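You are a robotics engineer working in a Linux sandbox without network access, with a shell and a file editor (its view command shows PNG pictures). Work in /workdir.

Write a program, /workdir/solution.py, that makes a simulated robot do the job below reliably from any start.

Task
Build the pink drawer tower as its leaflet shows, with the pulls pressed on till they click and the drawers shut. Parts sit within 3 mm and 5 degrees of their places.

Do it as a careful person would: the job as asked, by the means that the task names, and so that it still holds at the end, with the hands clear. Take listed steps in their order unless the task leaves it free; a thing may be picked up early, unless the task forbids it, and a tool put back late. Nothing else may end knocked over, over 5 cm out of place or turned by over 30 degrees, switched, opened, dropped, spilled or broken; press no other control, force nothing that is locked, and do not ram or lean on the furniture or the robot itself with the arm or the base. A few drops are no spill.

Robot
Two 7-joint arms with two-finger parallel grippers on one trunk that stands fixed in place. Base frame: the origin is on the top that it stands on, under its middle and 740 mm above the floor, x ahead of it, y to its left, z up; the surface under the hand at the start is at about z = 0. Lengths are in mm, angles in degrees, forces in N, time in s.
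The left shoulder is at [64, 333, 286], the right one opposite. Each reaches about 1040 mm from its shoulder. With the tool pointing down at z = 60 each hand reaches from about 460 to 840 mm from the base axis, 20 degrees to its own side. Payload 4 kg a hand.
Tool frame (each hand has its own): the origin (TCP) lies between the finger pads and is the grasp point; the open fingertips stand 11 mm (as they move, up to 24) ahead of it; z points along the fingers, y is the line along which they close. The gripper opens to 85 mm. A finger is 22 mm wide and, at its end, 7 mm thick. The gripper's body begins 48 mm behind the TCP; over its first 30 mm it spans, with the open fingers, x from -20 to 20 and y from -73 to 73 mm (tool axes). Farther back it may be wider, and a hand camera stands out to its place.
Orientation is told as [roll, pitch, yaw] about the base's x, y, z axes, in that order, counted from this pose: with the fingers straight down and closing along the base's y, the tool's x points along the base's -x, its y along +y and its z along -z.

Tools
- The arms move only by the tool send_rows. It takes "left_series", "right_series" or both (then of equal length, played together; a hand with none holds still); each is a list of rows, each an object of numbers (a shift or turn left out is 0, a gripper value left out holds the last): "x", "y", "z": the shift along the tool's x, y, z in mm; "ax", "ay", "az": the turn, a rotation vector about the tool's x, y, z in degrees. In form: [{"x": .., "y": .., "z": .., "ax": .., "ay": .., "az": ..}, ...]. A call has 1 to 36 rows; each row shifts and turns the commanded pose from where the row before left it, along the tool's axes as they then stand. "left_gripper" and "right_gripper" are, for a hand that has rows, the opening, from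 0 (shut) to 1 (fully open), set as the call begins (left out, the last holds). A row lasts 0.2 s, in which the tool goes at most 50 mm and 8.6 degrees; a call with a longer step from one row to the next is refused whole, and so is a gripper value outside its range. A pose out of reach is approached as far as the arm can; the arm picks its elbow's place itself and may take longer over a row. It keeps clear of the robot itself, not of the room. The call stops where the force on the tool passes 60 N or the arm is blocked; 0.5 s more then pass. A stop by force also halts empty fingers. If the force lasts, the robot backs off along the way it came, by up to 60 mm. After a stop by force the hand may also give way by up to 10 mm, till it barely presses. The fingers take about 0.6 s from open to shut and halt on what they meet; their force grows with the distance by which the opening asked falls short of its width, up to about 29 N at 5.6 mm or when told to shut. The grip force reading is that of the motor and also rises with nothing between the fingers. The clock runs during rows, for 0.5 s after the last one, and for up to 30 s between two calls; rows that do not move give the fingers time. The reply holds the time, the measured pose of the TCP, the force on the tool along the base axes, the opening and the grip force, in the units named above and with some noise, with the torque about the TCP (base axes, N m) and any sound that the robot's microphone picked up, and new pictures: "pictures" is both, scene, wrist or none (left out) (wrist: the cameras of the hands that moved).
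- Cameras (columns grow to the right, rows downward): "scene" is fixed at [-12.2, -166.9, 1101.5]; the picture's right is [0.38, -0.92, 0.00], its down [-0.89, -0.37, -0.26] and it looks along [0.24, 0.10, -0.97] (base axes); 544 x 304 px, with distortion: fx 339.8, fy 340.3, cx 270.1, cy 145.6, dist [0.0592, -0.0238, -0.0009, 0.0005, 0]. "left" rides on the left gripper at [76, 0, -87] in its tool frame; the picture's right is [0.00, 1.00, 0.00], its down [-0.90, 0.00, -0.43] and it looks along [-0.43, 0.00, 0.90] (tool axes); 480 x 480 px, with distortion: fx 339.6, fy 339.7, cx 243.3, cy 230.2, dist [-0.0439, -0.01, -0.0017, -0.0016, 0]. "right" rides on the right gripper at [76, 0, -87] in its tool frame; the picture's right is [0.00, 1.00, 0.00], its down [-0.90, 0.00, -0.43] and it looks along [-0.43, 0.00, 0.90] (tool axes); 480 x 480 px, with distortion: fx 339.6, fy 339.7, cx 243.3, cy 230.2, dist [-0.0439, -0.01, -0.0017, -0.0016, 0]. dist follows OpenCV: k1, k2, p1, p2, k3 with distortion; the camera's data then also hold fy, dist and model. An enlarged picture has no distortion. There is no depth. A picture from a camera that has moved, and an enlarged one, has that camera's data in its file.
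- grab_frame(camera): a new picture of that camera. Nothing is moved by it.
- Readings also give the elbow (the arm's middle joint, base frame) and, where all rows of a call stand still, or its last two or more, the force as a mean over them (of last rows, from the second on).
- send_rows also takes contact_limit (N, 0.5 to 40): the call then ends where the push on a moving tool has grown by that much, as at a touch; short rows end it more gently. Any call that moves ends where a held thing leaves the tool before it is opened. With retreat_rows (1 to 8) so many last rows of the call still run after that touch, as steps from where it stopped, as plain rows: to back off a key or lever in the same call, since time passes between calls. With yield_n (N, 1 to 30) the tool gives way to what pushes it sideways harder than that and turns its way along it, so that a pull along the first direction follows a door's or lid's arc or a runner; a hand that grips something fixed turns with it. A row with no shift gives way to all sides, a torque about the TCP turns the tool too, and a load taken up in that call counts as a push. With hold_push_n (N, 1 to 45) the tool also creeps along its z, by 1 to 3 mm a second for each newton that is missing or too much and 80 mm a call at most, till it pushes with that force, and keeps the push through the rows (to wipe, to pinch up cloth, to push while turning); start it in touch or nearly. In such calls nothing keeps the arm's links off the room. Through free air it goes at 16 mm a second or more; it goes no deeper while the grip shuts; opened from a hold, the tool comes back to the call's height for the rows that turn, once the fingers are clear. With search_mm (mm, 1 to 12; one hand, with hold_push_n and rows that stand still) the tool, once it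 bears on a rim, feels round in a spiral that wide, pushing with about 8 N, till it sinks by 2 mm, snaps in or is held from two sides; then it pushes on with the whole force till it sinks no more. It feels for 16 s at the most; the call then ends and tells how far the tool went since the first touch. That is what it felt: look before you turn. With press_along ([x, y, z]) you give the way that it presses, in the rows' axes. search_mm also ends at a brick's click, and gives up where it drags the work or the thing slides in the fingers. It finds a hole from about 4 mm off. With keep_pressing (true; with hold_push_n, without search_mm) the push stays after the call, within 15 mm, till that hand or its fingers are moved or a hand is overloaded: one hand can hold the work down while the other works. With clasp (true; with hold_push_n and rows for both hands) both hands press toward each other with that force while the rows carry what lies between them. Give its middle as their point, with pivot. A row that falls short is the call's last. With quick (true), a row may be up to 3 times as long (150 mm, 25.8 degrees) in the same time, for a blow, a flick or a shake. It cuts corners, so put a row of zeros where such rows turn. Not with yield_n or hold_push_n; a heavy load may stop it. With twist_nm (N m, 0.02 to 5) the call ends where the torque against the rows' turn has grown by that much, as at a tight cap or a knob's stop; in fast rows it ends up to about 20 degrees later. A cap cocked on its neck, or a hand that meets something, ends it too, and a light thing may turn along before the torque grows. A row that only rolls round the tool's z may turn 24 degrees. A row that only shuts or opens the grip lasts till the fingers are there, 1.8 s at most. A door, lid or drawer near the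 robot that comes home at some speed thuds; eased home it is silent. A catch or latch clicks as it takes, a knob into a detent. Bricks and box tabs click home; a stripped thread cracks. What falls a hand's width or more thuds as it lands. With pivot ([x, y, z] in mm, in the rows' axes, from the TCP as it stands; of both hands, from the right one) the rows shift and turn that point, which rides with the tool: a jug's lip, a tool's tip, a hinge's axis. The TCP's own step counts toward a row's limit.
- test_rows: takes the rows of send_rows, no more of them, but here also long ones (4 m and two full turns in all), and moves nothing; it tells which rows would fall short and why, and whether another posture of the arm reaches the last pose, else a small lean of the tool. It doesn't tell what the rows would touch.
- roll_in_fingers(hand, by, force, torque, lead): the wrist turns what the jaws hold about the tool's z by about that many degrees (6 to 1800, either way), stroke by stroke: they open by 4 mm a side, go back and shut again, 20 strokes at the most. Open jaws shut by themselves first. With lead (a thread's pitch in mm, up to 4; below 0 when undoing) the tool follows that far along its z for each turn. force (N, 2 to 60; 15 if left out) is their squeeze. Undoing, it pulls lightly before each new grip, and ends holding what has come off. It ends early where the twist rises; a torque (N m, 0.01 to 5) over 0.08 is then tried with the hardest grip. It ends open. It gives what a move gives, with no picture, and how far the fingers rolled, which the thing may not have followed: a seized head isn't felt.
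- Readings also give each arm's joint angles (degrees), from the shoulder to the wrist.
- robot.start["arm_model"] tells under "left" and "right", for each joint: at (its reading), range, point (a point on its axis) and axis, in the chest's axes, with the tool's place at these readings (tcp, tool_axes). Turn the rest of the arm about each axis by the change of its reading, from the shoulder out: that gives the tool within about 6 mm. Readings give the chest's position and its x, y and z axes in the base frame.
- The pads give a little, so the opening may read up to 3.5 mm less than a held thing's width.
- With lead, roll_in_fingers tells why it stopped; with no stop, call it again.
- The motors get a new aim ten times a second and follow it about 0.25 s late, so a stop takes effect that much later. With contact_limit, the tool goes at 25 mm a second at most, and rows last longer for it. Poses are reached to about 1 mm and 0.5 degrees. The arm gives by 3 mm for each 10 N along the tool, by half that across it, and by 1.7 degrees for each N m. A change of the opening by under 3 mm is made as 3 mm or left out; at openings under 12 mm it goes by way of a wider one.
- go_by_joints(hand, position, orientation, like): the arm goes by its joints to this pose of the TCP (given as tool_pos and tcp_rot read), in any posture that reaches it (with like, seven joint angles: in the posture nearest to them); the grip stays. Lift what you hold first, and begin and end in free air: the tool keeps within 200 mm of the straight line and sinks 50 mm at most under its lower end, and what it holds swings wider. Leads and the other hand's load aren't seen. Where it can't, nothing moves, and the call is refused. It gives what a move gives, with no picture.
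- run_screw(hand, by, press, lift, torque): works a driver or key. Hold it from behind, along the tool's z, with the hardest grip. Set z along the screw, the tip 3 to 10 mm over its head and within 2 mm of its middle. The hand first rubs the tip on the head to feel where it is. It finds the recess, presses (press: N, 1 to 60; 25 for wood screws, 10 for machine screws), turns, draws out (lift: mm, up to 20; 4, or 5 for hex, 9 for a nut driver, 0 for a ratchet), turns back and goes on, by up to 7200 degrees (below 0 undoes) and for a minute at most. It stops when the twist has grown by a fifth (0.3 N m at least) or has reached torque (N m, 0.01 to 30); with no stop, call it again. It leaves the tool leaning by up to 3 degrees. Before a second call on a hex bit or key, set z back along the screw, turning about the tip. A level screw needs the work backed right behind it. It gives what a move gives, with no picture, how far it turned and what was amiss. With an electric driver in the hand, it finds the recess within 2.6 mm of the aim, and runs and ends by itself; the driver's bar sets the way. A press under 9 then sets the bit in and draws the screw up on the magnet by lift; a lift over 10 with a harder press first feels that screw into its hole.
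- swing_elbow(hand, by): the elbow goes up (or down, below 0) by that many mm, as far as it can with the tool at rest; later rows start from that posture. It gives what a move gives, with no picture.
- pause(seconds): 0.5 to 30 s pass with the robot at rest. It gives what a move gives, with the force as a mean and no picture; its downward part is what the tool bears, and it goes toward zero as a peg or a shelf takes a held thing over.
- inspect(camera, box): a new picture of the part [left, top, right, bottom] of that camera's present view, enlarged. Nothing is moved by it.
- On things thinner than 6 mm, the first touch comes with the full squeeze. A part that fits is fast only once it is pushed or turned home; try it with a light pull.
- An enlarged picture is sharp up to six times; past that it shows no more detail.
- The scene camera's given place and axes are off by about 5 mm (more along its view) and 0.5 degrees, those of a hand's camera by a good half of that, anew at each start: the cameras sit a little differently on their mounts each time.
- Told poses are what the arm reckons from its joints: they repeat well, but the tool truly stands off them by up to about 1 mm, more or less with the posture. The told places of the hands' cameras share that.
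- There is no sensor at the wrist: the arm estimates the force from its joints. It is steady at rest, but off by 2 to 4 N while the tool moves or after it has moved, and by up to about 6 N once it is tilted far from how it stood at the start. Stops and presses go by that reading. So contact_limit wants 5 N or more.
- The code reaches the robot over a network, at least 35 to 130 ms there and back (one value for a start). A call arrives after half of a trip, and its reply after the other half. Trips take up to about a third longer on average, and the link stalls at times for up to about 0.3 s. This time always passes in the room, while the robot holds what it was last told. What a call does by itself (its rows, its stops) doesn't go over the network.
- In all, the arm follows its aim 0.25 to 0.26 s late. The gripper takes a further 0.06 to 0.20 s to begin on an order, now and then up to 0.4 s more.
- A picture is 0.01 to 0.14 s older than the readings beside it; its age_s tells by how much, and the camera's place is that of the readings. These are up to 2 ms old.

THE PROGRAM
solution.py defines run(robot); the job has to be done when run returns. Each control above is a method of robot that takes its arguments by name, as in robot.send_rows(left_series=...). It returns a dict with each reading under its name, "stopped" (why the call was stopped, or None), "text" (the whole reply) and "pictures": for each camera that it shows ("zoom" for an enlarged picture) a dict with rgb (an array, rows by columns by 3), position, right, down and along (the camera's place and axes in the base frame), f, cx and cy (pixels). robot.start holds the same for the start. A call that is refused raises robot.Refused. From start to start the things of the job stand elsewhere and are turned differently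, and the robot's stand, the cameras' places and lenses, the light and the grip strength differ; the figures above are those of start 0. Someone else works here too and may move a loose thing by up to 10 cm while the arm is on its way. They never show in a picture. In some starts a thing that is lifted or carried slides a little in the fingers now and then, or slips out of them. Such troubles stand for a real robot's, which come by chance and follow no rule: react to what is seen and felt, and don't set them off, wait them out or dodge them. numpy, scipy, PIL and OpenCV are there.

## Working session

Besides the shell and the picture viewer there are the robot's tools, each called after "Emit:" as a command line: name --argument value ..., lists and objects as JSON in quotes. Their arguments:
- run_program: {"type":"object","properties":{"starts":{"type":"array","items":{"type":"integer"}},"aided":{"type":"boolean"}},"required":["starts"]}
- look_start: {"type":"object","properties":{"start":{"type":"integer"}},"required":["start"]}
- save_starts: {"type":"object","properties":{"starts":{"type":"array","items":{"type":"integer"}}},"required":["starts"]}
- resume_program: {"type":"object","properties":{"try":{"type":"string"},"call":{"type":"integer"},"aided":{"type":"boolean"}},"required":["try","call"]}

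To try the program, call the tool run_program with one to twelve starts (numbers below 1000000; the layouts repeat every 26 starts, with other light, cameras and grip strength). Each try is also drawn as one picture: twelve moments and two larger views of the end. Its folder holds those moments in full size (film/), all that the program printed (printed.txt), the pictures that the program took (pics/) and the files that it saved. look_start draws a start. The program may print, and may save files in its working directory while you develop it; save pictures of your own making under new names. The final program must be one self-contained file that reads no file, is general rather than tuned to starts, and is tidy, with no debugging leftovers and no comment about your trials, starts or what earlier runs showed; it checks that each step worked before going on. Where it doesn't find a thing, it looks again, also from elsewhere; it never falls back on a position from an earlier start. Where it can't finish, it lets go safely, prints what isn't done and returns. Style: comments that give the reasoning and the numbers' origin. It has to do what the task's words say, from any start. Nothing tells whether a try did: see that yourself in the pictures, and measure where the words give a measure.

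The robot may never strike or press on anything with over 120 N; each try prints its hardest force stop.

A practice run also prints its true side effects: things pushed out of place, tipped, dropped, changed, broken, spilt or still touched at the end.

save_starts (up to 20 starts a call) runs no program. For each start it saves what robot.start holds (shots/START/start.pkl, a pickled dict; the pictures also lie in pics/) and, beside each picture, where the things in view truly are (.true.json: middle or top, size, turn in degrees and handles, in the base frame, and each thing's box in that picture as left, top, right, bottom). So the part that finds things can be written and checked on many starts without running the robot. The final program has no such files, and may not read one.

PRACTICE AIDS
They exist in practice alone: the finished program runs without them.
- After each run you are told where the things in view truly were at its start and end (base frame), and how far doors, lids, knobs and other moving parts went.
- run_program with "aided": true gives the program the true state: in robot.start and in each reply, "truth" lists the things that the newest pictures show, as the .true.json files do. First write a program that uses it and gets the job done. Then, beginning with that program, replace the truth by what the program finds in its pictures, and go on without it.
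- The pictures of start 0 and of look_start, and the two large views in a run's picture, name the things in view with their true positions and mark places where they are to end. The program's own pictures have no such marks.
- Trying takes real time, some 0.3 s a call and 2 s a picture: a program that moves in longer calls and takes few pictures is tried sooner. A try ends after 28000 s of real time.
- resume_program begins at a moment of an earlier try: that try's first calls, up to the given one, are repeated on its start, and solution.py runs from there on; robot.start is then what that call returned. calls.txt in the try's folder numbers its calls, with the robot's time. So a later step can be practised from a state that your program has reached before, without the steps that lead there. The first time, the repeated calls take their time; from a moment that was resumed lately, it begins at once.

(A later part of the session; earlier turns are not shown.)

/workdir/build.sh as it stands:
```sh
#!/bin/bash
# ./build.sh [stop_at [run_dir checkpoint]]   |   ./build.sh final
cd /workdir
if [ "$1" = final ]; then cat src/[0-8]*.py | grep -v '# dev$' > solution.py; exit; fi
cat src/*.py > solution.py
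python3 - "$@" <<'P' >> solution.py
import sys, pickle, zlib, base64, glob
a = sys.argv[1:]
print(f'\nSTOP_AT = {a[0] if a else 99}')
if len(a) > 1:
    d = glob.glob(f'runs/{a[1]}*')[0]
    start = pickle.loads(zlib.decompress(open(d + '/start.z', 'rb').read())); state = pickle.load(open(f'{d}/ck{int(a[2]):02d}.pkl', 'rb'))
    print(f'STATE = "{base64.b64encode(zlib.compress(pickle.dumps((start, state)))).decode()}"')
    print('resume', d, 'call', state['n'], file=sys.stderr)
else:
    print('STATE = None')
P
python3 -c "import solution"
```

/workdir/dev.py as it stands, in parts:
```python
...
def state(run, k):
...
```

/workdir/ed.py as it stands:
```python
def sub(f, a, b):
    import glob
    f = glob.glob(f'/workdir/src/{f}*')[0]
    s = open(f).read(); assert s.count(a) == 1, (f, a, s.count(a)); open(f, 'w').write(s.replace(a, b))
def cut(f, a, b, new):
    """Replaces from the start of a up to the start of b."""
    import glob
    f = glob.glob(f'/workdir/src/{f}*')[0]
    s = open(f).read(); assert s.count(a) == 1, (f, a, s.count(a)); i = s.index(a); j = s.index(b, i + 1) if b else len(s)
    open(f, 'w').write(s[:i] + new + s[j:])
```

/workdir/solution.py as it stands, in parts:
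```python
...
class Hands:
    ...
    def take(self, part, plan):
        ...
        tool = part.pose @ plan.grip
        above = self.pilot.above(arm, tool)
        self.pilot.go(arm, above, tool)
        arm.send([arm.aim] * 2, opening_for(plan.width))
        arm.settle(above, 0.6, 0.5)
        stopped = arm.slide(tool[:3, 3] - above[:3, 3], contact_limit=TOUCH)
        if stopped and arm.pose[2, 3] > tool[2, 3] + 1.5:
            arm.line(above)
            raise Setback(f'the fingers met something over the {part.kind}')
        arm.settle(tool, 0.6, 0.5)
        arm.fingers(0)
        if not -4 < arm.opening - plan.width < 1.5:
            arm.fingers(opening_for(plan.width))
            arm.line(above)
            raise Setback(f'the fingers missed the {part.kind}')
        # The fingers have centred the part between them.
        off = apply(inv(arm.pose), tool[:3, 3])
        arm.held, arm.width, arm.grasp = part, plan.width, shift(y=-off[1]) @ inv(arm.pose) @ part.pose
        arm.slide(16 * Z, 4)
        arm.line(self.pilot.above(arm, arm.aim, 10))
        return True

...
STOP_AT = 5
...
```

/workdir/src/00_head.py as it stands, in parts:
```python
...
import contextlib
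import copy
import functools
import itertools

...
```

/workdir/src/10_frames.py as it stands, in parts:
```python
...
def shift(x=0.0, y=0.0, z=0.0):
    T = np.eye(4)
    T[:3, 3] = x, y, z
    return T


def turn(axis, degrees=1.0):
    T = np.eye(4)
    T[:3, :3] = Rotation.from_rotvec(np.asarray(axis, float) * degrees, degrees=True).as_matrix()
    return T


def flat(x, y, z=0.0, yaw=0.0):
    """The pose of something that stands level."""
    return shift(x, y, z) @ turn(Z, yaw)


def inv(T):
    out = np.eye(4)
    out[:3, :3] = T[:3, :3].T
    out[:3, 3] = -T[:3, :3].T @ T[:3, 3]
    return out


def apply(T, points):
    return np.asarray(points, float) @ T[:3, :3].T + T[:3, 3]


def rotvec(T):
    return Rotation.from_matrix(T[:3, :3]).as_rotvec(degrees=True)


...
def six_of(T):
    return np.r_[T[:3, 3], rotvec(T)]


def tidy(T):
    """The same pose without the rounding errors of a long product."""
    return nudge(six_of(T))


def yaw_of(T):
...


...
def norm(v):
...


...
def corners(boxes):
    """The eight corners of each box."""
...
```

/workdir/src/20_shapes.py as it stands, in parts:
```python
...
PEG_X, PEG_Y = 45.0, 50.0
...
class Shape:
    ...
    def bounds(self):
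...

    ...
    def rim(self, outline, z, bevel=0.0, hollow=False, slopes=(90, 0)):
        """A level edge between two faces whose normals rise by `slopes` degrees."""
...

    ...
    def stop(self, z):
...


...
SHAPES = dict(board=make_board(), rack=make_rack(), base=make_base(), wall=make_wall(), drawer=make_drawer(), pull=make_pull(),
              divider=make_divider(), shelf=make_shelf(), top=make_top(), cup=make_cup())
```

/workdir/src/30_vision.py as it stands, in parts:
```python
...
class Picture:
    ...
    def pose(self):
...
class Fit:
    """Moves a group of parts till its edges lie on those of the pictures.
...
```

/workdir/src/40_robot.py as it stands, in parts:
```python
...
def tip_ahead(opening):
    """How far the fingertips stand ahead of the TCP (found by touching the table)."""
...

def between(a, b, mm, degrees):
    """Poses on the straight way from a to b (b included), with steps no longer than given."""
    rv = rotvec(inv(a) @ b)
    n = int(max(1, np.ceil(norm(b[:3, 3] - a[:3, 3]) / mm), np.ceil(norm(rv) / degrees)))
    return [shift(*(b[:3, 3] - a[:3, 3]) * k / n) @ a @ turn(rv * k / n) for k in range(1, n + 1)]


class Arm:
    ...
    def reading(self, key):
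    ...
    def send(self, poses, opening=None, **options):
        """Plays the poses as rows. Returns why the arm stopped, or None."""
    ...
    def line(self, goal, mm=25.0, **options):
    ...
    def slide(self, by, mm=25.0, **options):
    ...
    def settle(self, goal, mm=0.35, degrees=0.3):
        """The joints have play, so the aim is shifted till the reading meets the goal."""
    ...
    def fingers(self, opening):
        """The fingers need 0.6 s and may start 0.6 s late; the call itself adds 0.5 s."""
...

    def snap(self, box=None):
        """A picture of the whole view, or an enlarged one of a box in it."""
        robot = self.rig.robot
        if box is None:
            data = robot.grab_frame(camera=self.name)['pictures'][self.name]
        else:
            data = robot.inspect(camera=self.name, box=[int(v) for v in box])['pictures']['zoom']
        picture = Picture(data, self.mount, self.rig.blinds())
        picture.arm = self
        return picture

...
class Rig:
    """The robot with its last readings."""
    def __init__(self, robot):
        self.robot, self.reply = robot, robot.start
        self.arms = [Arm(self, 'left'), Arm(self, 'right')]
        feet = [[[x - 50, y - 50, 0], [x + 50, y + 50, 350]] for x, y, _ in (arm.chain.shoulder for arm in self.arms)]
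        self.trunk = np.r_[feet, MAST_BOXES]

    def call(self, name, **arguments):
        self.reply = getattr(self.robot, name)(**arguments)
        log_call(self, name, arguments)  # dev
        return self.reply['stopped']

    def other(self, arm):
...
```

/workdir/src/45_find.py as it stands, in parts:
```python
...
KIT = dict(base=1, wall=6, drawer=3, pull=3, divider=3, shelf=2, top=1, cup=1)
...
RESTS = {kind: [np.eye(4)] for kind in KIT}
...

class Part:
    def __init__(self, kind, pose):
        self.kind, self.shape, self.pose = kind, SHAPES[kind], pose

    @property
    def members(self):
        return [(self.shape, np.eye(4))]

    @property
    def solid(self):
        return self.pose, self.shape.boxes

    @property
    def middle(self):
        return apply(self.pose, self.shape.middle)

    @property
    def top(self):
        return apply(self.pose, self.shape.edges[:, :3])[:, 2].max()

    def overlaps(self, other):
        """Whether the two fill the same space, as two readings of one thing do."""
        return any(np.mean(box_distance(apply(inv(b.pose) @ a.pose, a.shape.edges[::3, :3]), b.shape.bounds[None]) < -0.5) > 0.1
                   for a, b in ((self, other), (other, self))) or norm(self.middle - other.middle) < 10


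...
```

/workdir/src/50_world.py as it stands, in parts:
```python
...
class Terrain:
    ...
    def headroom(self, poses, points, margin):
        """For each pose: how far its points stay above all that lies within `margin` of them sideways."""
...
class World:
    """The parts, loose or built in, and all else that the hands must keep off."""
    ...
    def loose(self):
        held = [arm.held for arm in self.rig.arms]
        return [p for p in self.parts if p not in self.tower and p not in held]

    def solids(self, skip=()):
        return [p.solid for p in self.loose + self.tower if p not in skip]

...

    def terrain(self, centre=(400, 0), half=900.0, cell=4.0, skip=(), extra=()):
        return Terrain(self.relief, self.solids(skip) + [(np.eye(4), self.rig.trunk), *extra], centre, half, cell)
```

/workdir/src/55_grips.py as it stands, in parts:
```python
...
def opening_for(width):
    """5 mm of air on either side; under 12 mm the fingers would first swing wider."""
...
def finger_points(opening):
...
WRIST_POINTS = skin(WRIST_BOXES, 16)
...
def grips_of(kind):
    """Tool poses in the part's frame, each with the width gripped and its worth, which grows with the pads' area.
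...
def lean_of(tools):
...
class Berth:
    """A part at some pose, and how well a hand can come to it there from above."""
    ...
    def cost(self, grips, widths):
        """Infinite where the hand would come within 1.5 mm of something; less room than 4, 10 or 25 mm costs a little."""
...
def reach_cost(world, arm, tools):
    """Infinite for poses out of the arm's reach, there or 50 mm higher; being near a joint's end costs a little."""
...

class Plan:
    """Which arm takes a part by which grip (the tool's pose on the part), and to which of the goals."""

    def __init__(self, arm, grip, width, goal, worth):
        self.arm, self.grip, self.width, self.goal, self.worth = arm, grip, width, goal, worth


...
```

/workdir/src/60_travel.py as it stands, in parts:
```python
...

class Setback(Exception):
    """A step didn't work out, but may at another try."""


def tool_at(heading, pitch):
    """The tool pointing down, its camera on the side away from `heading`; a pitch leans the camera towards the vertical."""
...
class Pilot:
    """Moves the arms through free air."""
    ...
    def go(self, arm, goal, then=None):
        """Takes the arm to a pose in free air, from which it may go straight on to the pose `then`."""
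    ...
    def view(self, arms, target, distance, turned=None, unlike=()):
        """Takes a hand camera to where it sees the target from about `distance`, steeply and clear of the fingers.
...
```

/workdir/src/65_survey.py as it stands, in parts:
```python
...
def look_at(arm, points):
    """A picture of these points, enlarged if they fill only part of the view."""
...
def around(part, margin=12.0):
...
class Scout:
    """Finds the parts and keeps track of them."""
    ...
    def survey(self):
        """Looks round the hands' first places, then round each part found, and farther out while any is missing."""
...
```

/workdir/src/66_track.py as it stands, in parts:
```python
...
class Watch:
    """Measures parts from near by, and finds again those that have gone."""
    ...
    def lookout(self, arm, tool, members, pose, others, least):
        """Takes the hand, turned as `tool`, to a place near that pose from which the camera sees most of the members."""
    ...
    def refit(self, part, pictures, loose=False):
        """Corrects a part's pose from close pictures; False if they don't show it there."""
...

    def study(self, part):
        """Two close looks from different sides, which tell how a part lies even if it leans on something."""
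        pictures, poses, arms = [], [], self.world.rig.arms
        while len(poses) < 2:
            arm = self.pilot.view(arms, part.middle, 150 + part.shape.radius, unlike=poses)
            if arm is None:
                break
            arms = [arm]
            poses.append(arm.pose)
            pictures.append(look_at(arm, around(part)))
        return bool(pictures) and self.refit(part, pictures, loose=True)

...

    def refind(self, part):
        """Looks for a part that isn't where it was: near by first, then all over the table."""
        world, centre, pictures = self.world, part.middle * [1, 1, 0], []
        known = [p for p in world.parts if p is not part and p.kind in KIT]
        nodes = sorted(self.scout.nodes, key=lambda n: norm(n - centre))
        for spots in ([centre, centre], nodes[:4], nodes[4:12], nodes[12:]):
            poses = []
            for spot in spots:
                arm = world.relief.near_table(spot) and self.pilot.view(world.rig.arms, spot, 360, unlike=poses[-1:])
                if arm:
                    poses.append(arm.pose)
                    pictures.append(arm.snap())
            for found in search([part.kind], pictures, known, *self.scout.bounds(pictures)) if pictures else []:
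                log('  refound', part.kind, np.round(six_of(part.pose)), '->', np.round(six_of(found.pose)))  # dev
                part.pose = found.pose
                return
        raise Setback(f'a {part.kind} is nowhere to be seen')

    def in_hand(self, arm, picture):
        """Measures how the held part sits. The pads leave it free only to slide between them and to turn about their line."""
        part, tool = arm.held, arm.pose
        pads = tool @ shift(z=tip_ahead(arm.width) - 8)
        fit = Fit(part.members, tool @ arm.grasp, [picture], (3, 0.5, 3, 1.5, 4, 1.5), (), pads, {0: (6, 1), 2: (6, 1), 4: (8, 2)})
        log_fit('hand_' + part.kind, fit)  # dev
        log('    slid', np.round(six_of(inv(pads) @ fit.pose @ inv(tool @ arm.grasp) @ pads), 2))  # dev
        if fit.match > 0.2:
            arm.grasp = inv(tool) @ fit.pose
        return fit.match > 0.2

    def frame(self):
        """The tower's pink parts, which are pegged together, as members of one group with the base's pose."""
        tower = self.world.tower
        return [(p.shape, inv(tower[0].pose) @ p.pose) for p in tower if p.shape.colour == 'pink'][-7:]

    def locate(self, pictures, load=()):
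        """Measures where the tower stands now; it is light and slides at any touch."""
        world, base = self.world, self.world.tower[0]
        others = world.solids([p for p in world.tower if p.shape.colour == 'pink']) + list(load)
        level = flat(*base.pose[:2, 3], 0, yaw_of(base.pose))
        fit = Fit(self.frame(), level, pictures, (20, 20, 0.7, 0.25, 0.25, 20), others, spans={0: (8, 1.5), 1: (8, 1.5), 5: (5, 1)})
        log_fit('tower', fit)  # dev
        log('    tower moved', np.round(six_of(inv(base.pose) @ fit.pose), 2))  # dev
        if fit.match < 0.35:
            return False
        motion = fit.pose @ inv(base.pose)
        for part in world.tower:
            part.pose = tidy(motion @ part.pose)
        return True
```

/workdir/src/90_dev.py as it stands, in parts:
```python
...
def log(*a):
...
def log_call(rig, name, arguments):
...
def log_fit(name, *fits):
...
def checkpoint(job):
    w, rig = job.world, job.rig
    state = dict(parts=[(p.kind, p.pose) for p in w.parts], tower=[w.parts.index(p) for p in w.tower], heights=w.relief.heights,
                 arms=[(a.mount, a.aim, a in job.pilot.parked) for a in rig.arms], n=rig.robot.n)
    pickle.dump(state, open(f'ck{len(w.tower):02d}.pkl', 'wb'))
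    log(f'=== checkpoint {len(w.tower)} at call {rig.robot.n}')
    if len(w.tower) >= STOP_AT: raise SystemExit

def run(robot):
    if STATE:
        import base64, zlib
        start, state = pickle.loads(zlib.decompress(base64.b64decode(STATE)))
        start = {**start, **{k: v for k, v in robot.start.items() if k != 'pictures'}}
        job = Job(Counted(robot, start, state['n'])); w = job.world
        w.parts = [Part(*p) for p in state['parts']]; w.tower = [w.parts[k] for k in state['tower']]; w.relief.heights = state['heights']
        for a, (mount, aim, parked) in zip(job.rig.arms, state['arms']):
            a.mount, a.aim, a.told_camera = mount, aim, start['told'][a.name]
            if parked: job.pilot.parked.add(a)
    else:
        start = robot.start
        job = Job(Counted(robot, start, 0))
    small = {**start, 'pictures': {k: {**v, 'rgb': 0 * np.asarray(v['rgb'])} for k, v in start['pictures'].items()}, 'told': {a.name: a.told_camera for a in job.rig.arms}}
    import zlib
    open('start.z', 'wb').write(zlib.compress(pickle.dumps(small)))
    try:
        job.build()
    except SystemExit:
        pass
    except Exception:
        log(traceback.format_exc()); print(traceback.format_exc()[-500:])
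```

```bash
cd /workdir && cp -r src tmp/src_ctx3 && python3 - <<'E'
from ed import *
# ---- robot: sounds, slips
sub('40', "        self.robot, self.reply = robot, robot.start\n", "        self.robot, self.reply, self.heard = robot, robot.start, ''\n")
sub('40', """        log_call(self, name, arguments)  # dev
        return self.reply['stopped']
""", """        self.heard += str(self.reply.get('heard') or '')
        log_call(self, name, arguments)  # dev
        for arm in self.arms:
            if arm.held and arm.opening < 0.3 * arm.width:
                arm.aim = arm.pose
                part = arm.let_go()
                part.lost = True
                raise Setback(f'the {part.kind} slipped out of the fingers')
        return self.reply['stopped']
""")
sub('40', """    def snap(self, box=None):""", """    def let_go(self):
        part, self.held = self.held, None
        part.pose = self.pose @ self.grasp
        return part

    def snap(self, box=None):""")
sub('60', '''class Setback(Exception):
    """A step didn't work out, but may at another try."""


''', '')
sub('40', '''def between(a, b, mm, degrees):''', '''class Setback(Exception):
    """A step didn't work out, but may at another try."""


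def between(a, b, mm, degrees):''')
sub('45', "        self.kind, self.shape, self.pose = kind, SHAPES[kind], pose\n", "        self.kind, self.shape, self.pose, self.lost = kind, SHAPES[kind], pose, False\n")
sub('50', "return [p for p in self.parts if p not in self.tower and p not in held]", "return [p for p in self.parts if p not in self.tower and p not in held and not p.lost]")
sub('50', '''    def terrain(self, centre''', '''    def free_spots(self, part):
        """Bare spots of the table on which to lay a part down: roomy, off the tower and within easy reach of both arms."""
        terrain = self.terrain(skip=[part])
        room = terrain.cell * cv2.distanceTransform(np.uint8(terrain.heights < 12), cv2.DIST_L2, 5) - part.shape.radius
        bare = terrain.cell * cv2.distanceTransform(np.uint8(terrain.heights == 0), cv2.DIST_L2, 5) > part.shape.radius
        rows, cols = np.nonzero(bare & (room > 12))
        spots = np.c_[cols, rows] * terrain.cell + terrain.corner
        stretch = [abs(norm(spots - arm.chain.shoulder[:2]) - 470) for arm in self.rig.arms]
        worth = np.minimum(room[rows, cols], 70) - np.maximum(np.max(stretch, 0) - 150, 0) / 8 - np.min(stretch, 0) / 20
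        fit = (spots[:, 0] > 170) & (norm(spots - self.tower[0].pose[:2, 3]) > 120 + part.shape.radius)
        while fit.any():
            best = spots[fit][worth[fit].argmax()]
            yield best
            fit &= norm(spots - best) > 120

    def terrain(self, centre''')
cut('55', 'class Plan:', None, '''def grip_costs(world, part, pose, fit=True):
    """For each arm and each grip: the cost of holding the part at this pose. Only the grips that are `fit` are tried."""
    grips, widths, _ = grips_of(part.kind)
    costs = np.full((2, len(grips)), np.inf)
    some = np.flatnonzero(fit & (lean_of(pose @ grips) < 61))
    room = Berth(world, part, pose).cost(grips[some], widths[some])
    some, room = some[np.isfinite(room)], room[np.isfinite(room)]
    if len(some):
        costs[:, some] = [room + reach_cost(world, arm, pose @ grips[some]) for arm in world.rig.arms]
    return costs


class Seat:
    """Where a part is to go: `place` in the frame of the part `host`, or on the table if that is None.
    It meets its guides `entry` mm above."""

    def __init__(self, place, host=None, entry=0.0):
        self.place, self.host, self.entry = place, host, entry

    @property
    def goal(self):
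        return self.host.pose @ self.place if self.host else self.place

    def miss(self, pose):
        """The shift and the turn by which a pose is off."""
        return six_of(inv(self.goal) @ pose)


@dataclasses.dataclass
class Plan:
    """Which arm takes which part by which grip (the tool's pose on the part), and to which seat."""
    arm: Arm
    part: Part
    grip: np.ndarray
    width: float
    seat: Seat
    cost: float


def plan_move(world, part, seats, stops=(), shunned=()):
    """The first move on a part's best way to one of the seats, or None. On the way it may be laid down at up to two
    of the stops and be taken anew. Grips like those of the `shunned` plans cost more."""
    grips, widths, worths = grips_of(part.kind)
    fit = bool(stops) | np.any([lean_of(seat.goal @ grips) < 61 for seat in seats], axis=0)
    here = grip_costs(world, part, part.pose, fit) - worths
    if np.isinf(here).all():
        return None
    for old in (plan for plan in shunned if plan.part is part):
        alike = (np.einsum('nij,ij->n', grips[:, :3, :3], old.grip[:3, :3]) > 2.8) & (widths == old.width)
        here[world.rig.arms.index(old.arm)] += 1.5 * alike
    ends = ways = [(seat, grip_costs(world, part, seat.goal, bool(stops) | np.isfinite(here).any(0))) for seat in seats]
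    halts = [(stop, grip_costs(world, part, stop.goal)) for stop in stops]
    for _ in range(2):
        onward = np.min([costs for _, costs in ways], axis=0) - worths
        ways = ends + [(stop, costs + 2 + (costs + onward).min()) for stop, costs in halts]
    seat, total = min(((seat, here + costs) for seat, costs in ways), key=lambda way: way[1].min())
    side, k = np.unravel_index(total.argmin(), total.shape)
    return Plan(world.rig.arms[side], part, grips[k], widths[k], seat, total.min()) if np.isfinite(total.min()) else None
''')
sub('00', "import copy\n", "import copy\nimport dataclasses\n")
E
cat > src/70_hands.py <<'E'


# ------------------------------------------------------------------ taking and putting

TOUCH = 8.0  # N; the force reading wanders by up to 4 N while the arm moves

# Where else to try when a part lands beside its guides, whose chamfers take up about a millimetre.
PECKS = [(0, 0), (1.4, 0), (-1.4, 0), (0, 1.4), (0, -1.4), (1.7, 1.7), (-1.7, -1.7), (1.7, -1.7), (-1.7, 1.7)]


class Hands:
    """All that is done by touching."""

    def __init__(self, watch):
        self.watch, self.pilot, self.world, self.rig = watch, watch.pilot, watch.world, watch.world.rig

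    def take(self, plan):
        arm, part, planned = plan.arm, plan.part, plan.part.pose
        self.watch.examine(part, arm, planned @ plan.grip)
        change = six_of(inv(planned) @ part.pose)
        if norm(change[:3]) > 6 or norm(change[3:]) > 10:
            raise Setback(f'the {part.kind} lies otherwise than planned for')
        tool = part.pose @ plan.grip
        above = self.pilot.above(arm, tool)
        self.pilot.go(arm, above, tool)
        arm.send([arm.aim] * 2, opening_for(plan.width))
        arm.settle(above, 0.6, 0.5)
        if arm.slide(tool[:3, 3] - above[:3, 3], contact_limit=TOUCH) and arm.pose[2, 3] > tool[2, 3] + 1.5:
            raise Setback(f'the fingers met something over the {part.kind}')
        arm.settle(tool, 0.7, 0.6)
        arm.fingers(0)
        if not max(plan.width - 4, 0.4 * plan.width) < arm.opening < plan.width + 1.5:
            arm.fingers(opening_for(plan.width))
            raise Setback(f'the fingers missed the {part.kind}')
        # The fingers have centred the part between them.
        off = apply(inv(arm.pose), tool[:3, 3])
        arm.held, arm.width, arm.grasp = part, plan.width, shift(y=-off[1]) @ inv(arm.pose) @ part.pose
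        if arm.slide(16 * Z, 4) or arm.line(self.pilot.above(arm, arm.aim, 10)):
            raise Setback(f'the {part.kind} does not come free')

    def release(self, arm):
        arm.let_go()
        arm.fingers(opening_for(arm.width))
        arm.line(self.pilot.above(arm, arm.aim))

    def lower(self, arm, goal, hover, under=6.0):
        """Lowers the held part from `hover` mm over a pose till it touches; how high over that pose it then is."""
        arm.settle(shift(z=hover) @ goal @ inv(arm.grasp))
        arm.slide(-(hover + under) * Z, 3, contact_limit=TOUCH)
        log('    lowered', np.round(six_of(inv(goal) @ arm.pose @ arm.grasp), 2))  # dev
        return (arm.pose @ arm.grasp - goal)[2, 3]

    def lay(self, arm, seat):
        """Lays the held part down on the table."""
        tool = seat.goal @ inv(arm.grasp)
        self.pilot.go(arm, self.pilot.above(arm, tool, 20), tool)
        self.watch.in_hand(arm)
        arm.line(shift(z=8) @ seat.goal @ inv(arm.grasp), 12)
        if self.lower(arm, seat.goal, 8, 10) > 7:
            raise Setback('the spot for laying a part down is not free')
        self.release(arm)

    def put(self, arm, seat, pecks):
        """Sets the held part into its seat in the tower."""
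        kind, hover = arm.held.kind, seat.entry + 3
        self.watch.sight(arm, seat)
        # A drawer has to clear the stop behind it, and a pull the drawer's rim.
        out = shift(y=-dict(drawer=6.0, pull=2.5).get(kind, 0.0))
        goal, tool = seat.goal @ out if kind == 'drawer' else seat.goal, seat.goal @ out @ inv(arm.grasp)
        self.pilot.go(arm, self.pilot.above(arm, shift(z=hover) @ tool, 12), tool)
        if arm.line(shift(z=hover) @ tool, 12, contact_limit=TOUCH):
            raise Setback(f'something is in the way of the {kind}')
        self.rig.heard = ''
        for x, y in pecks:
            arm.line(shift(z=hover) @ goal @ shift(x, y) @ inv(arm.grasp))
            height = self.lower(arm, goal @ shift(x, y), hover)
            if height < -3.5:
                raise Setback(f'the {kind} found nothing to rest on')
            if height < (6 if kind == 'pull' else 2.5):  # a pull's stem is then in its hole
                break
            arm.slide((hover - height) * Z)
        else:
            raise Setback(f'the {kind} does not go in')
        if kind == 'drawer':
            arm.slide(0.7 * Z)
            arm.slide(seat.goal[:3, 3] - goal[:3, 3] + 0.5 * goal[:3, 1], 2, contact_limit=TOUCH)
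        self.release(arm)

    def fingertip(self, tips, way):
        """Takes a hand with shut fingers to the best of the poses `tips`, from which it is to push by `way`."""
        tools = np.array(tips) @ shift(z=-tip_ahead(0))
        terrain = self.world.terrain(tools[0, :3, 3], 360, 1.0)
        fit = (terrain.headroom(tools, finger_points(0), 1) > 1) & (terrain.headroom(shift(*way) @ tools, WRIST_POINTS, 8) > 6)
        choices = [(cost + norm(rotvec(inv(arm.aim) @ tool)) / 400 + (arm in self.pilot.parked), arm, tool)
                   for arm in self.rig.arms for cost, tool in zip(reach_cost(self.world, arm, tools)[fit], tools[fit]) if cost < np.inf]
        if not choices:
            raise Setback('no finger can get there')
        return min(choices, key=lambda choice: choice[0])[1:]

    def press(self, pull, seat):
        """Presses a pull home with the flat ends of the shut fingers. In a pinch it would tip the drawer forward,
        for its lug stands out over the edge; under a flat end it can't tip without rising."""
        spot = seat.goal @ shift(0, -8, pull.shape.bounds[1, 2] + 10)
        arm, tool = self.fingertip([spot @ tool_at(yaw, 0) for yaw in (90, -90)], -10 * Z)
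        self.pilot.go(arm, self.pilot.above(arm, tool), tool)
        arm.fingers(0)
        arm.line(tool, 12)
        arm.settle(tool)
        arm.slide(-13 * Z, 3, contact_limit=TOUCH)
        while 'snap' not in self.rig.heard and arm.reading('force')[2] < 30 and arm.aim[2, 3] > tool[2, 3] - 25:
            if arm.slide(-2 * Z):
                break
        log('    pressed', np.round((arm.pose - tool)[:3, 3], 1), self.rig.heard)  # dev
        arm.line(self.pilot.above(arm, tool))

    def push_in(self, pull, by):
        """Pushes a drawer in by its pull's nose, with the edge of the shut fingers' end."""
        nose = pull.pose @ shift(0, pull.shape.bounds[0, 1] - 6, 5)
        tips = [nose @ tool_at(90, -lean) @ shift(-11) @ turn(Z, side) for lean in (20, 35, 50) for side in (0, 180)]
        way = (6 + by) * nose[:3, 1]
        arm, tool = self.fingertip(tips, way)
        self.pilot.go(arm, self.pilot.above(arm, tool), tool)
        arm.fingers(0)
        if not arm.line(tool, 12, contact_limit=TOUCH):
            arm.settle(tool)
            arm.slide(way, 2, contact_limit=TOUCH)
            arm.line(tool, 6)
        arm.line(self.pilot.above(arm, tool))
E
cat > src/80_job.py <<'E'


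# ------------------------------------------------------------------ the job

# The leaflet's steps after the base.
STEPS = ['wall', 'wall', 'drawer', 'pull', 'divider', 'shelf'] * 2 + ['wall', 'wall', 'drawer', 'pull', 'divider', 'top', 'cup']


class Job:
    TRIES = 14

    def __init__(self, robot):
        self.rig = Rig(robot)
        self.world = World(self.rig)
        self.pilot = Pilot(self.world)
        self.scout = Scout(self.pilot)
        self.watch = Watch(self.scout)
        self.hands = Hands(self.watch)

    def seats(self, step):
        """The seat of a step's part, once for each way round in which it fits."""
        tower, kind = self.world.tower, STEPS[step]
        floor = 9 + 43 * (step // 6)  # the base is 9 mm thick, a wall 35 mm high and a shelf 8 mm thick
        host = [p for p in tower if p.kind == 'drawer'][-1] if kind in ('pull', 'divider') else tower[0]
        place, entry, turns = dict(
            wall=(shift(PEG_X * (2 * (step % 2) - 1), 0, floor), 6.5, (0, 180)),
            drawer=(shift(0, -1, floor), 49, [0]),
            pull=(shift(0, -60, 14), 8.5, [0]),
            divider=(shift(0, 0, 4), 26, (0, 180)),
            shelf=(shift(0, 0, floor + 35), 14, [0]),
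            top=(shift(0, 0, floor + 35), 14, [0]),
            cup=(shift(0, 22, floor - 3), 11, range(0, 360, 60)))[kind]
        return [Seat(place @ turn(Z, yaw), host, entry) for yaw in turns]

    def stops(self, part, spot):
        return [Seat(flat(*spot, 0, yaw) @ rest) for rest in STOPS[part.kind] for yaw in range(0, 360, 60)]

    def choose(self, kind, seats, shunned):
        """A plan for one of the loose parts of a kind; those before the tower's front go first, to make room there."""
        world = self.world
        front = apply(world.tower[0].pose, [0, -70, 0])
        parts = sorted((p for p in world.loose if p.kind == kind), key=lambda p: norm(p.middle - front))
        plans = []
        for part in parts:
            plans += filter(None, [plan_move(world, part, seats, (), shunned)])
            if plans and (plans[-1].cost < 2 or norm(part.middle - world.tower[0].middle) < 80):
                return plans[-1]
        for tries in range(3):
            if plans and min(plan.cost for plan in plans) < 5:
                break
            for part in parts:
                for spot in itertools.islice(world.free_spots(part), tries, tries + 1):
                    plans += filter(None, [plan_move(world, part, seats, self.stops(part, spot), shunned)])
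                if plans:
                    return min(plans, key=lambda plan: plan.cost)
        if not plans:
            raise Setback(f'no {kind} can be brought to its place')
        return min(plans, key=lambda plan: plan.cost)

    def recover(self):
        """Gets the hands into free air and finds again what is lost."""
        for arm in self.rig.arms:
            arm.aim = arm.pose
            if self.world.terrain(arm.aim[:3, 3], 360, 2.0).headroom(arm.aim, arm.points, 6)[0] < 16:
                arm.line(self.pilot.above(arm, arm.aim, 10), 8)
        for part in [p for p in self.world.parts if p.lost]:
            self.watch.refind(part)

    def persist(self, action, *arguments):
        """Does something over again till it works."""
        for tries in range(self.TRIES):
            try:
                if tries:
                    self.recover()
                return action(*arguments)
            except Setback as setback:
                log('SETBACK', setback)  # dev
                reason = setback
        raise reason

    def lay_aside(self, arm):
        """Lays the held part down as it is turned now, or as near to that as it can rest."""
        part = arm.held
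        grip, stops = inv(arm.grasp), [s for spot in itertools.islice(self.world.free_spots(part), 4) for s in self.stops(part, spot)]
        tools = np.array([stop.goal @ grip for stop in stops])
        costs = reach_cost(self.world, arm, tools) + (lean_of(tools) / 35) ** 2
        for k in np.argsort(costs)[:12]:
            if np.isfinite(costs[k] + Berth(self.world, part, stops[k].goal).cost(grip[None], np.array([arm.width]))[0]):
                return self.hands.lay(arm, stops[k])
        raise Setback(f'there is no room to lay the {part.kind} down')

    def install(self, step, tried):
        """Builds in a step's part. `tried` gathers the plans, one entry for each go at a seat."""
        hands, seats = self.hands, self.seats(step)
        if tried and tried[-1].arm.held and (tried[-1].seat.host is None or sum(p is tried[-1] for p in tried) >= 3):
            self.lay_aside(tried[-1].arm)
        plan = tried[-1] if tried and tried[-1].arm.held else None
        if plan:
            tried.append(plan)
        while not (plan and plan.seat.host):
            plan = self.choose(STEPS[step], seats, tried)
            log('PLAN', plan.part.kind, np.round(plan.part.middle), plan.arm.name, 'width', plan.width, 'cost', round(plan.cost, 2), 'leans',  # dev
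                round(lean_of(plan.part.pose @ plan.grip)), round(lean_of(plan.seat.goal @ plan.grip)), '' if plan.seat.host else f'STOP at {np.round(six_of(plan.seat.goal))}')  # dev
            tried.append(plan)
            hands.take(plan)
            if plan.seat.host is None:
                hands.lay(plan.arm, plan.seat)
                self.watch.study(plan.part)
                if len(tried) > 2 * self.TRIES:
                    raise Setback(f'the {plan.part.kind} does not stay as it is laid down')
        hands.put(plan.arm, plan.seat, PECKS[:4 * sum(p is plan for p in tried) - 3])
        if plan.part.kind == 'pull' and 'snap' not in self.rig.heard:
            hands.press(plan.part, plan.seat)
        self.watch.check(plan.arm, plan.part, plan.seat)
        self.world.tower.append(plan.part)

    def shut(self, level, look):
        """Sees to it that a drawer is in as far as it goes."""
        drawer, pull = ([p for p in self.world.tower if p.kind == kind][level] for kind in ('drawer', 'pull'))
        if look:
            self.watch.face(drawer)
        out = -1 - apply(inv(self.world.tower[0].pose), drawer.pose[:3, 3])[1]
        log('    drawer', level, 'is out by', round(out, 2))  # dev
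        if out > 1.5:
            self.hands.push_in(pull, out + 0.7)
            raise Setback('a drawer stood out')

    def build(self):
        world = self.world
        if not world.tower:  # dev
            self.scout.survey()
            world.tower = [p for p in world.parts if p.kind == 'base']
            for part in world.parts:
                if part.kind in ('base', 'pull'):
                    self.watch.study(part)
        for step in range(len(world.tower) - 1, len(STEPS)):
            checkpoint(self)  # dev
            self.persist(self.install, step, [])
        checkpoint(self)  # dev
        for level in range(3):
            self.persist(self.shut, level, True)
E
python3 - <<'E'
from ed import *
sub('45', '''

class Part:''', '''
# The ways in which a part can be laid on the bare table to be taken anew.
STOPS = {**RESTS, 'wall': [np.eye(4)], 'divider': [np.eye(4)]}


class Part:''')
cut('66', '    def study(self, part):', '    def refind(self', '''    def study(self, part, arms=None):
        """Two close looks from different sides, which tell how a part lies even if it leans on something."""
        pictures, poses, arms = [], [], arms or self.world.rig.arms
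        while len(poses) < 2:
            arm = self.pilot.view(arms, part.middle, 150 + part.shape.radius, unlike=poses)
            if arm is None:
                break
            arms = [arm]
            poses.append(arm.pose)
            pictures.append(look_at(arm, around(part)))
        return bool(pictures) and self.refit(part, pictures, loose=True)

    def examine(self, part, arm, tool):
        """A look at a part on the way to taking it."""
        self.lookout(arm, tool, part.members, part.pose, self.world.solids([part]), 70)
        if not (self.refit(part, [look_at(arm, around(part))]) or self.study(part, [arm])):
            part.lost = True
            raise Setback(f'a {part.kind} is not where it was')

''')
sub('66', "                part.pose = found.pose\n                return\n", "                part.pose, part.lost = found.pose, False\n                self.study(part)\n                return\n")
sub('66', "known = [p for p in world.parts if p is not part and p.kind in KIT]", "known = [p for p in world.parts if not p.lost and p.kind in KIT]")
cut('66', '    def in_hand(self', '    def frame(self', '''    def in_hand(self, arm, picture=None):
        """Measures how the held part sits. The pads leave it free only to slide between them and to turn about their line."""
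        part, prior = arm.held, arm.pose @ arm.grasp
        if picture is None or part.shape.radius < 20:
            picture = look_at(arm, apply(prior, corners(part.shape.bounds[None] + [[-8], [8]])[0]))
        pads = arm.pose @ shift(z=tip_ahead(arm.width) - 8)
        fits = []
        for spans in ({0: (6, 1), 2: (6, 1), 4: (8, 2)}, {0: (24, 1.5), 2: (15, 1.5), 4: (24, 3)}):
            if not fits or fits[0].match < 0.35:
                fits.append(Fit(part.members, prior, [picture], (5, 0.5, 5, 1.5, 8, 1.5), (), pads, spans))
        fit = fits[-1] if fits[-1].match > fits[0].match + 0.1 else fits[0]
        log_fit('hand_' + part.kind, fit)  # dev
        log('    slid', np.round(six_of(inv(pads) @ fit.pose @ inv(prior) @ pads), 2), len(fits))  # dev
        if fit.match > 0.22:
            arm.grasp = inv(arm.pose) @ fit.pose

''')
cut('66', '        if fit.match < 0.35:\n            return False', None, '''        if fit.match < 0.33:
            raise Setback('the tower is not where it was')
        self.world.move(base, fit.pose)

    def measure_drawer(self, drawer, pictures, load=()):
        """A drawer has play between its walls and may be drawn out."""
        riders = self.world.riders(drawer)
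        members = [(p.shape, inv(drawer.pose) @ p.pose) for p in riders]
        fit = Fit(members, drawer.pose, pictures, (1.5, 5, 0.3, 0.2, 0.2, 1), self.world.solids(riders) + list(load), spans={1: (10, 1)})
        log_fit('host', fit)  # dev
        log('    drawer at', np.round(six_of(inv(self.world.tower[0].pose) @ fit.pose), 2))  # dev
        if fit.match > 0.25:
            self.world.move(drawer, fit.pose)

    def sight(self, arm, seat):
        """Measures the held part and its seat in one picture, so that the arm's and the camera's errors cancel."""
        world, host = self.world, seat.host
        members = host.members if host.kind == 'drawer' else self.frame()
        others = world.solids([p for p in world.tower if p is host or (host.kind == 'base' and p.shape.colour == 'pink')])
        self.lookout(arm, seat.goal @ inv(arm.grasp), members, host.pose, others, seat.entry + 25)
        picture = arm.snap()
        self.in_hand(arm, picture)
        load = [(arm.pose @ arm.grasp, arm.held.shape.boxes)]
        self.locate([picture], load)
        if host.kind == 'drawer':
            self.measure_drawer(host, [picture], load)

    def check(self, arm, part, seat):
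        """Looks whether a part that has been let go sits in its seat; a doubt gets a second look from another side."""
        world, wide, close = self.world, [], []
        part.pose, part.host = seat.goal, seat.host
        self.lookout(arm, arm.aim, part.members, part.pose, world.solids([part]), 25)
        for again in (False, True):
            if again and not self.pilot.view([arm], part.middle, 240, unlike=[arm.pose]):
                break
            wide.append(arm.snap())
            close.append(look_at(arm, around(part)) if part.shape.radius < 20 else wide[-1])
            self.locate(wide)
            if seat.host.kind == 'drawer':
                self.measure_drawer(seat.host, wide)
            spread = (3, 3, 3, 3, 3, 3)
            fit = Fit(part.members, seat.goal, close, spread, world.solids([part]), spans={0: (3, 1), 1: (3, 1)})
            miss = seat.miss(fit.pose)
            log_fit('check_' + part.kind, fit)  # dev
            log('    CHECK', part.kind, np.round(miss, 2))  # dev
            if fit.match > 0.3 and norm(miss[:3]) < 2.8 and norm(miss[3:]) < 4:
                part.pose = seat.goal @ flat(*miss[:2], 0, miss[5]) if part.kind == 'drawer' else seat.goal
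                return
        part.host = None
        part.lost = not self.study(part)
        raise Setback(f'the {part.kind} does not sit right')

    def face(self, drawer):
        """Measures a drawer from the front, for the parts above hide it."""
        base = self.world.tower[0]
        arm = self.pilot.view(self.world.rig.arms, apply(drawer.pose, [0, -60, 20]), 220, tool_at(yaw_of(base.pose) + 90, -22))
        if arm:
            picture = arm.snap()
            self.locate([picture])
            self.measure_drawer(drawer, [picture])
''')
sub('45', "        self.kind, self.shape, self.pose, self.lost = kind, SHAPES[kind], pose, False\n", "        self.kind, self.shape, self.pose = kind, SHAPES[kind], pose\n        self.host, self.lost = None, False  # the part that it is built into; whether its pose is only a guess\n")
sub('50', '''    def solids(self, skip=()):''', '''    def riders(self, part):
        """A part with all that is built into it."""
        return [part] + [rider for p in self.parts if p.host is part for rider in self.riders(p)]

    def move(self, part, pose):
        motion = pose @ inv(part.pose)
        for rider in self.riders(part):
            rider.pose = tidy(motion @ rider.pose)

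    def solids(self, skip=()):''')
sub('66', "        riders = self.world.riders(drawer)\n", "        riders = [p for p in self.world.riders(drawer) if p in self.world.tower]\n")
sub('90', "state = dict(parts=[(p.kind, p.pose) for p in w.parts],", "state = dict(parts=[(p.kind, p.pose) for p in w.parts], hosts=[p.host and w.parts.index(p.host) for p in w.parts],")
sub('90', "        for a, (mount, aim, parked)", "        for p, h in zip(w.parts, state['hosts']): p.host = None if h is None else w.parts[h]\n        for a, (mount, aim, parked)")
sub('90', "if len(w.tower) >= STOP_AT: raise", "if len(w.tower) >= STOP_AT: raise")
E
./build.sh
```

```text
(no output)
```

Emit:
run_program --starts '[21]'

```text
start 21: the program ran to its end; ended at 2447 s after 1233 calls; force stops 0; side effects: none; picture: runs/019_start21/film.png
truly, at the start (base frame, mm): tower base middle [296.0, -73.0, 9.0], turned 6.0 degrees; side wall middle [222.0, 79.0, 33.0], turned -114.0 degrees; side wall middle [238.0, 116.0, 33.0], turned -114.0 degrees; tower drawer middle [313.0, -194.0, 15.0], turned 87.0 degrees; drawer divider middle [411.0, -324.0, 17.0], turned -90.0 degrees; tower shelf middle [455.0, 58.0, 9.0], turned -98.0 degrees; side wall middle [254.0, 153.0, 33.0], turned -114.0 degrees; side wall middle [270.0, 189.0, 33.0], turned -114.0 degrees; tower drawer middle [289.0, -305.0, 15.0], turned -90.0 degrees; drawer divider middle [455.0, -324.0, 17.0], turned -90.0 degrees; tower shelf middle [496.0, 310.0, 9.0], turned 138.0 degrees; side wall middle [287.0, 226.0, 33.0], turned -114.0 degrees; side wall middle [303.0, 262.0, 33.0], turned -114.0 degrees; tower drawer middle [454.0, -195.0, 15.0], turned -90.0 degrees; drawer divider middle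 [499.0, -324.0, 17.0], turned -90.0 degrees; tower top middle [435.0, -77.0, 8.0], turned 4.0 degrees
truly, at the end (base frame, mm): tower base middle [295.0, -72.0, 9.0], turned 5.0 degrees; side wall middle [250.0, -76.0, 34.0], turned -175.0 degrees; side wall middle [340.0, -68.0, 34.0], turned -175.0 degrees; tower drawer middle [295.0, -79.0, 24.0], turned 5.0 degrees; tower shelf middle [295.0, -72.0, 52.0], turned 5.0 degrees; side wall middle [250.0, -76.0, 76.0], turned -175.0 degrees; side wall middle [340.0, -68.0, 76.0], turned -175.0 degrees; tower drawer middle [297.0, -81.0, 108.0], turned 5.0 degrees; tower shelf middle [295.0, -71.0, 94.0], turned 5.0 degrees; side wall middle [250.0, -76.0, 118.0], turned -175.0 degrees; side wall middle [340.0, -67.0, 118.0], turned -174.0 degrees; tower drawer middle [295.0, -78.0, 66.0], turned 5.0 degrees; tower top middle [295.0, -72.0, 135.0], turned 6.0 degrees; brush cup middle [206.0, -409.0, 24.0], turned 30.0 degrees; drawer pull middle [301.0, -138.0, 67.0], turned 6.0 degrees; cotton pad stack middle [285.0, -480.0, 15.0], turned -90.0 degrees
~~~~~~~^^
  File "solution.py", line 2119, in build
    self.persist(self.install, step, [])
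    ~~~~~~~~~~~~^^^^^^^^^^^^^^^^^^^^^^^^
  File "solution.py", line 2060, in persist
    raise reason
  File "solution.py", line 2056, in persist
    return action(*arguments)
  File "solution.py", line 2086, in install
    hands.take(plan)
    ~~~~~~~~~~^^^^^^
  File "solution.py", line 1887, in take
    raise Setback(f'the fingers missed the {part.kind}')
<run_path>.Setback: the fingers missed the cup
```

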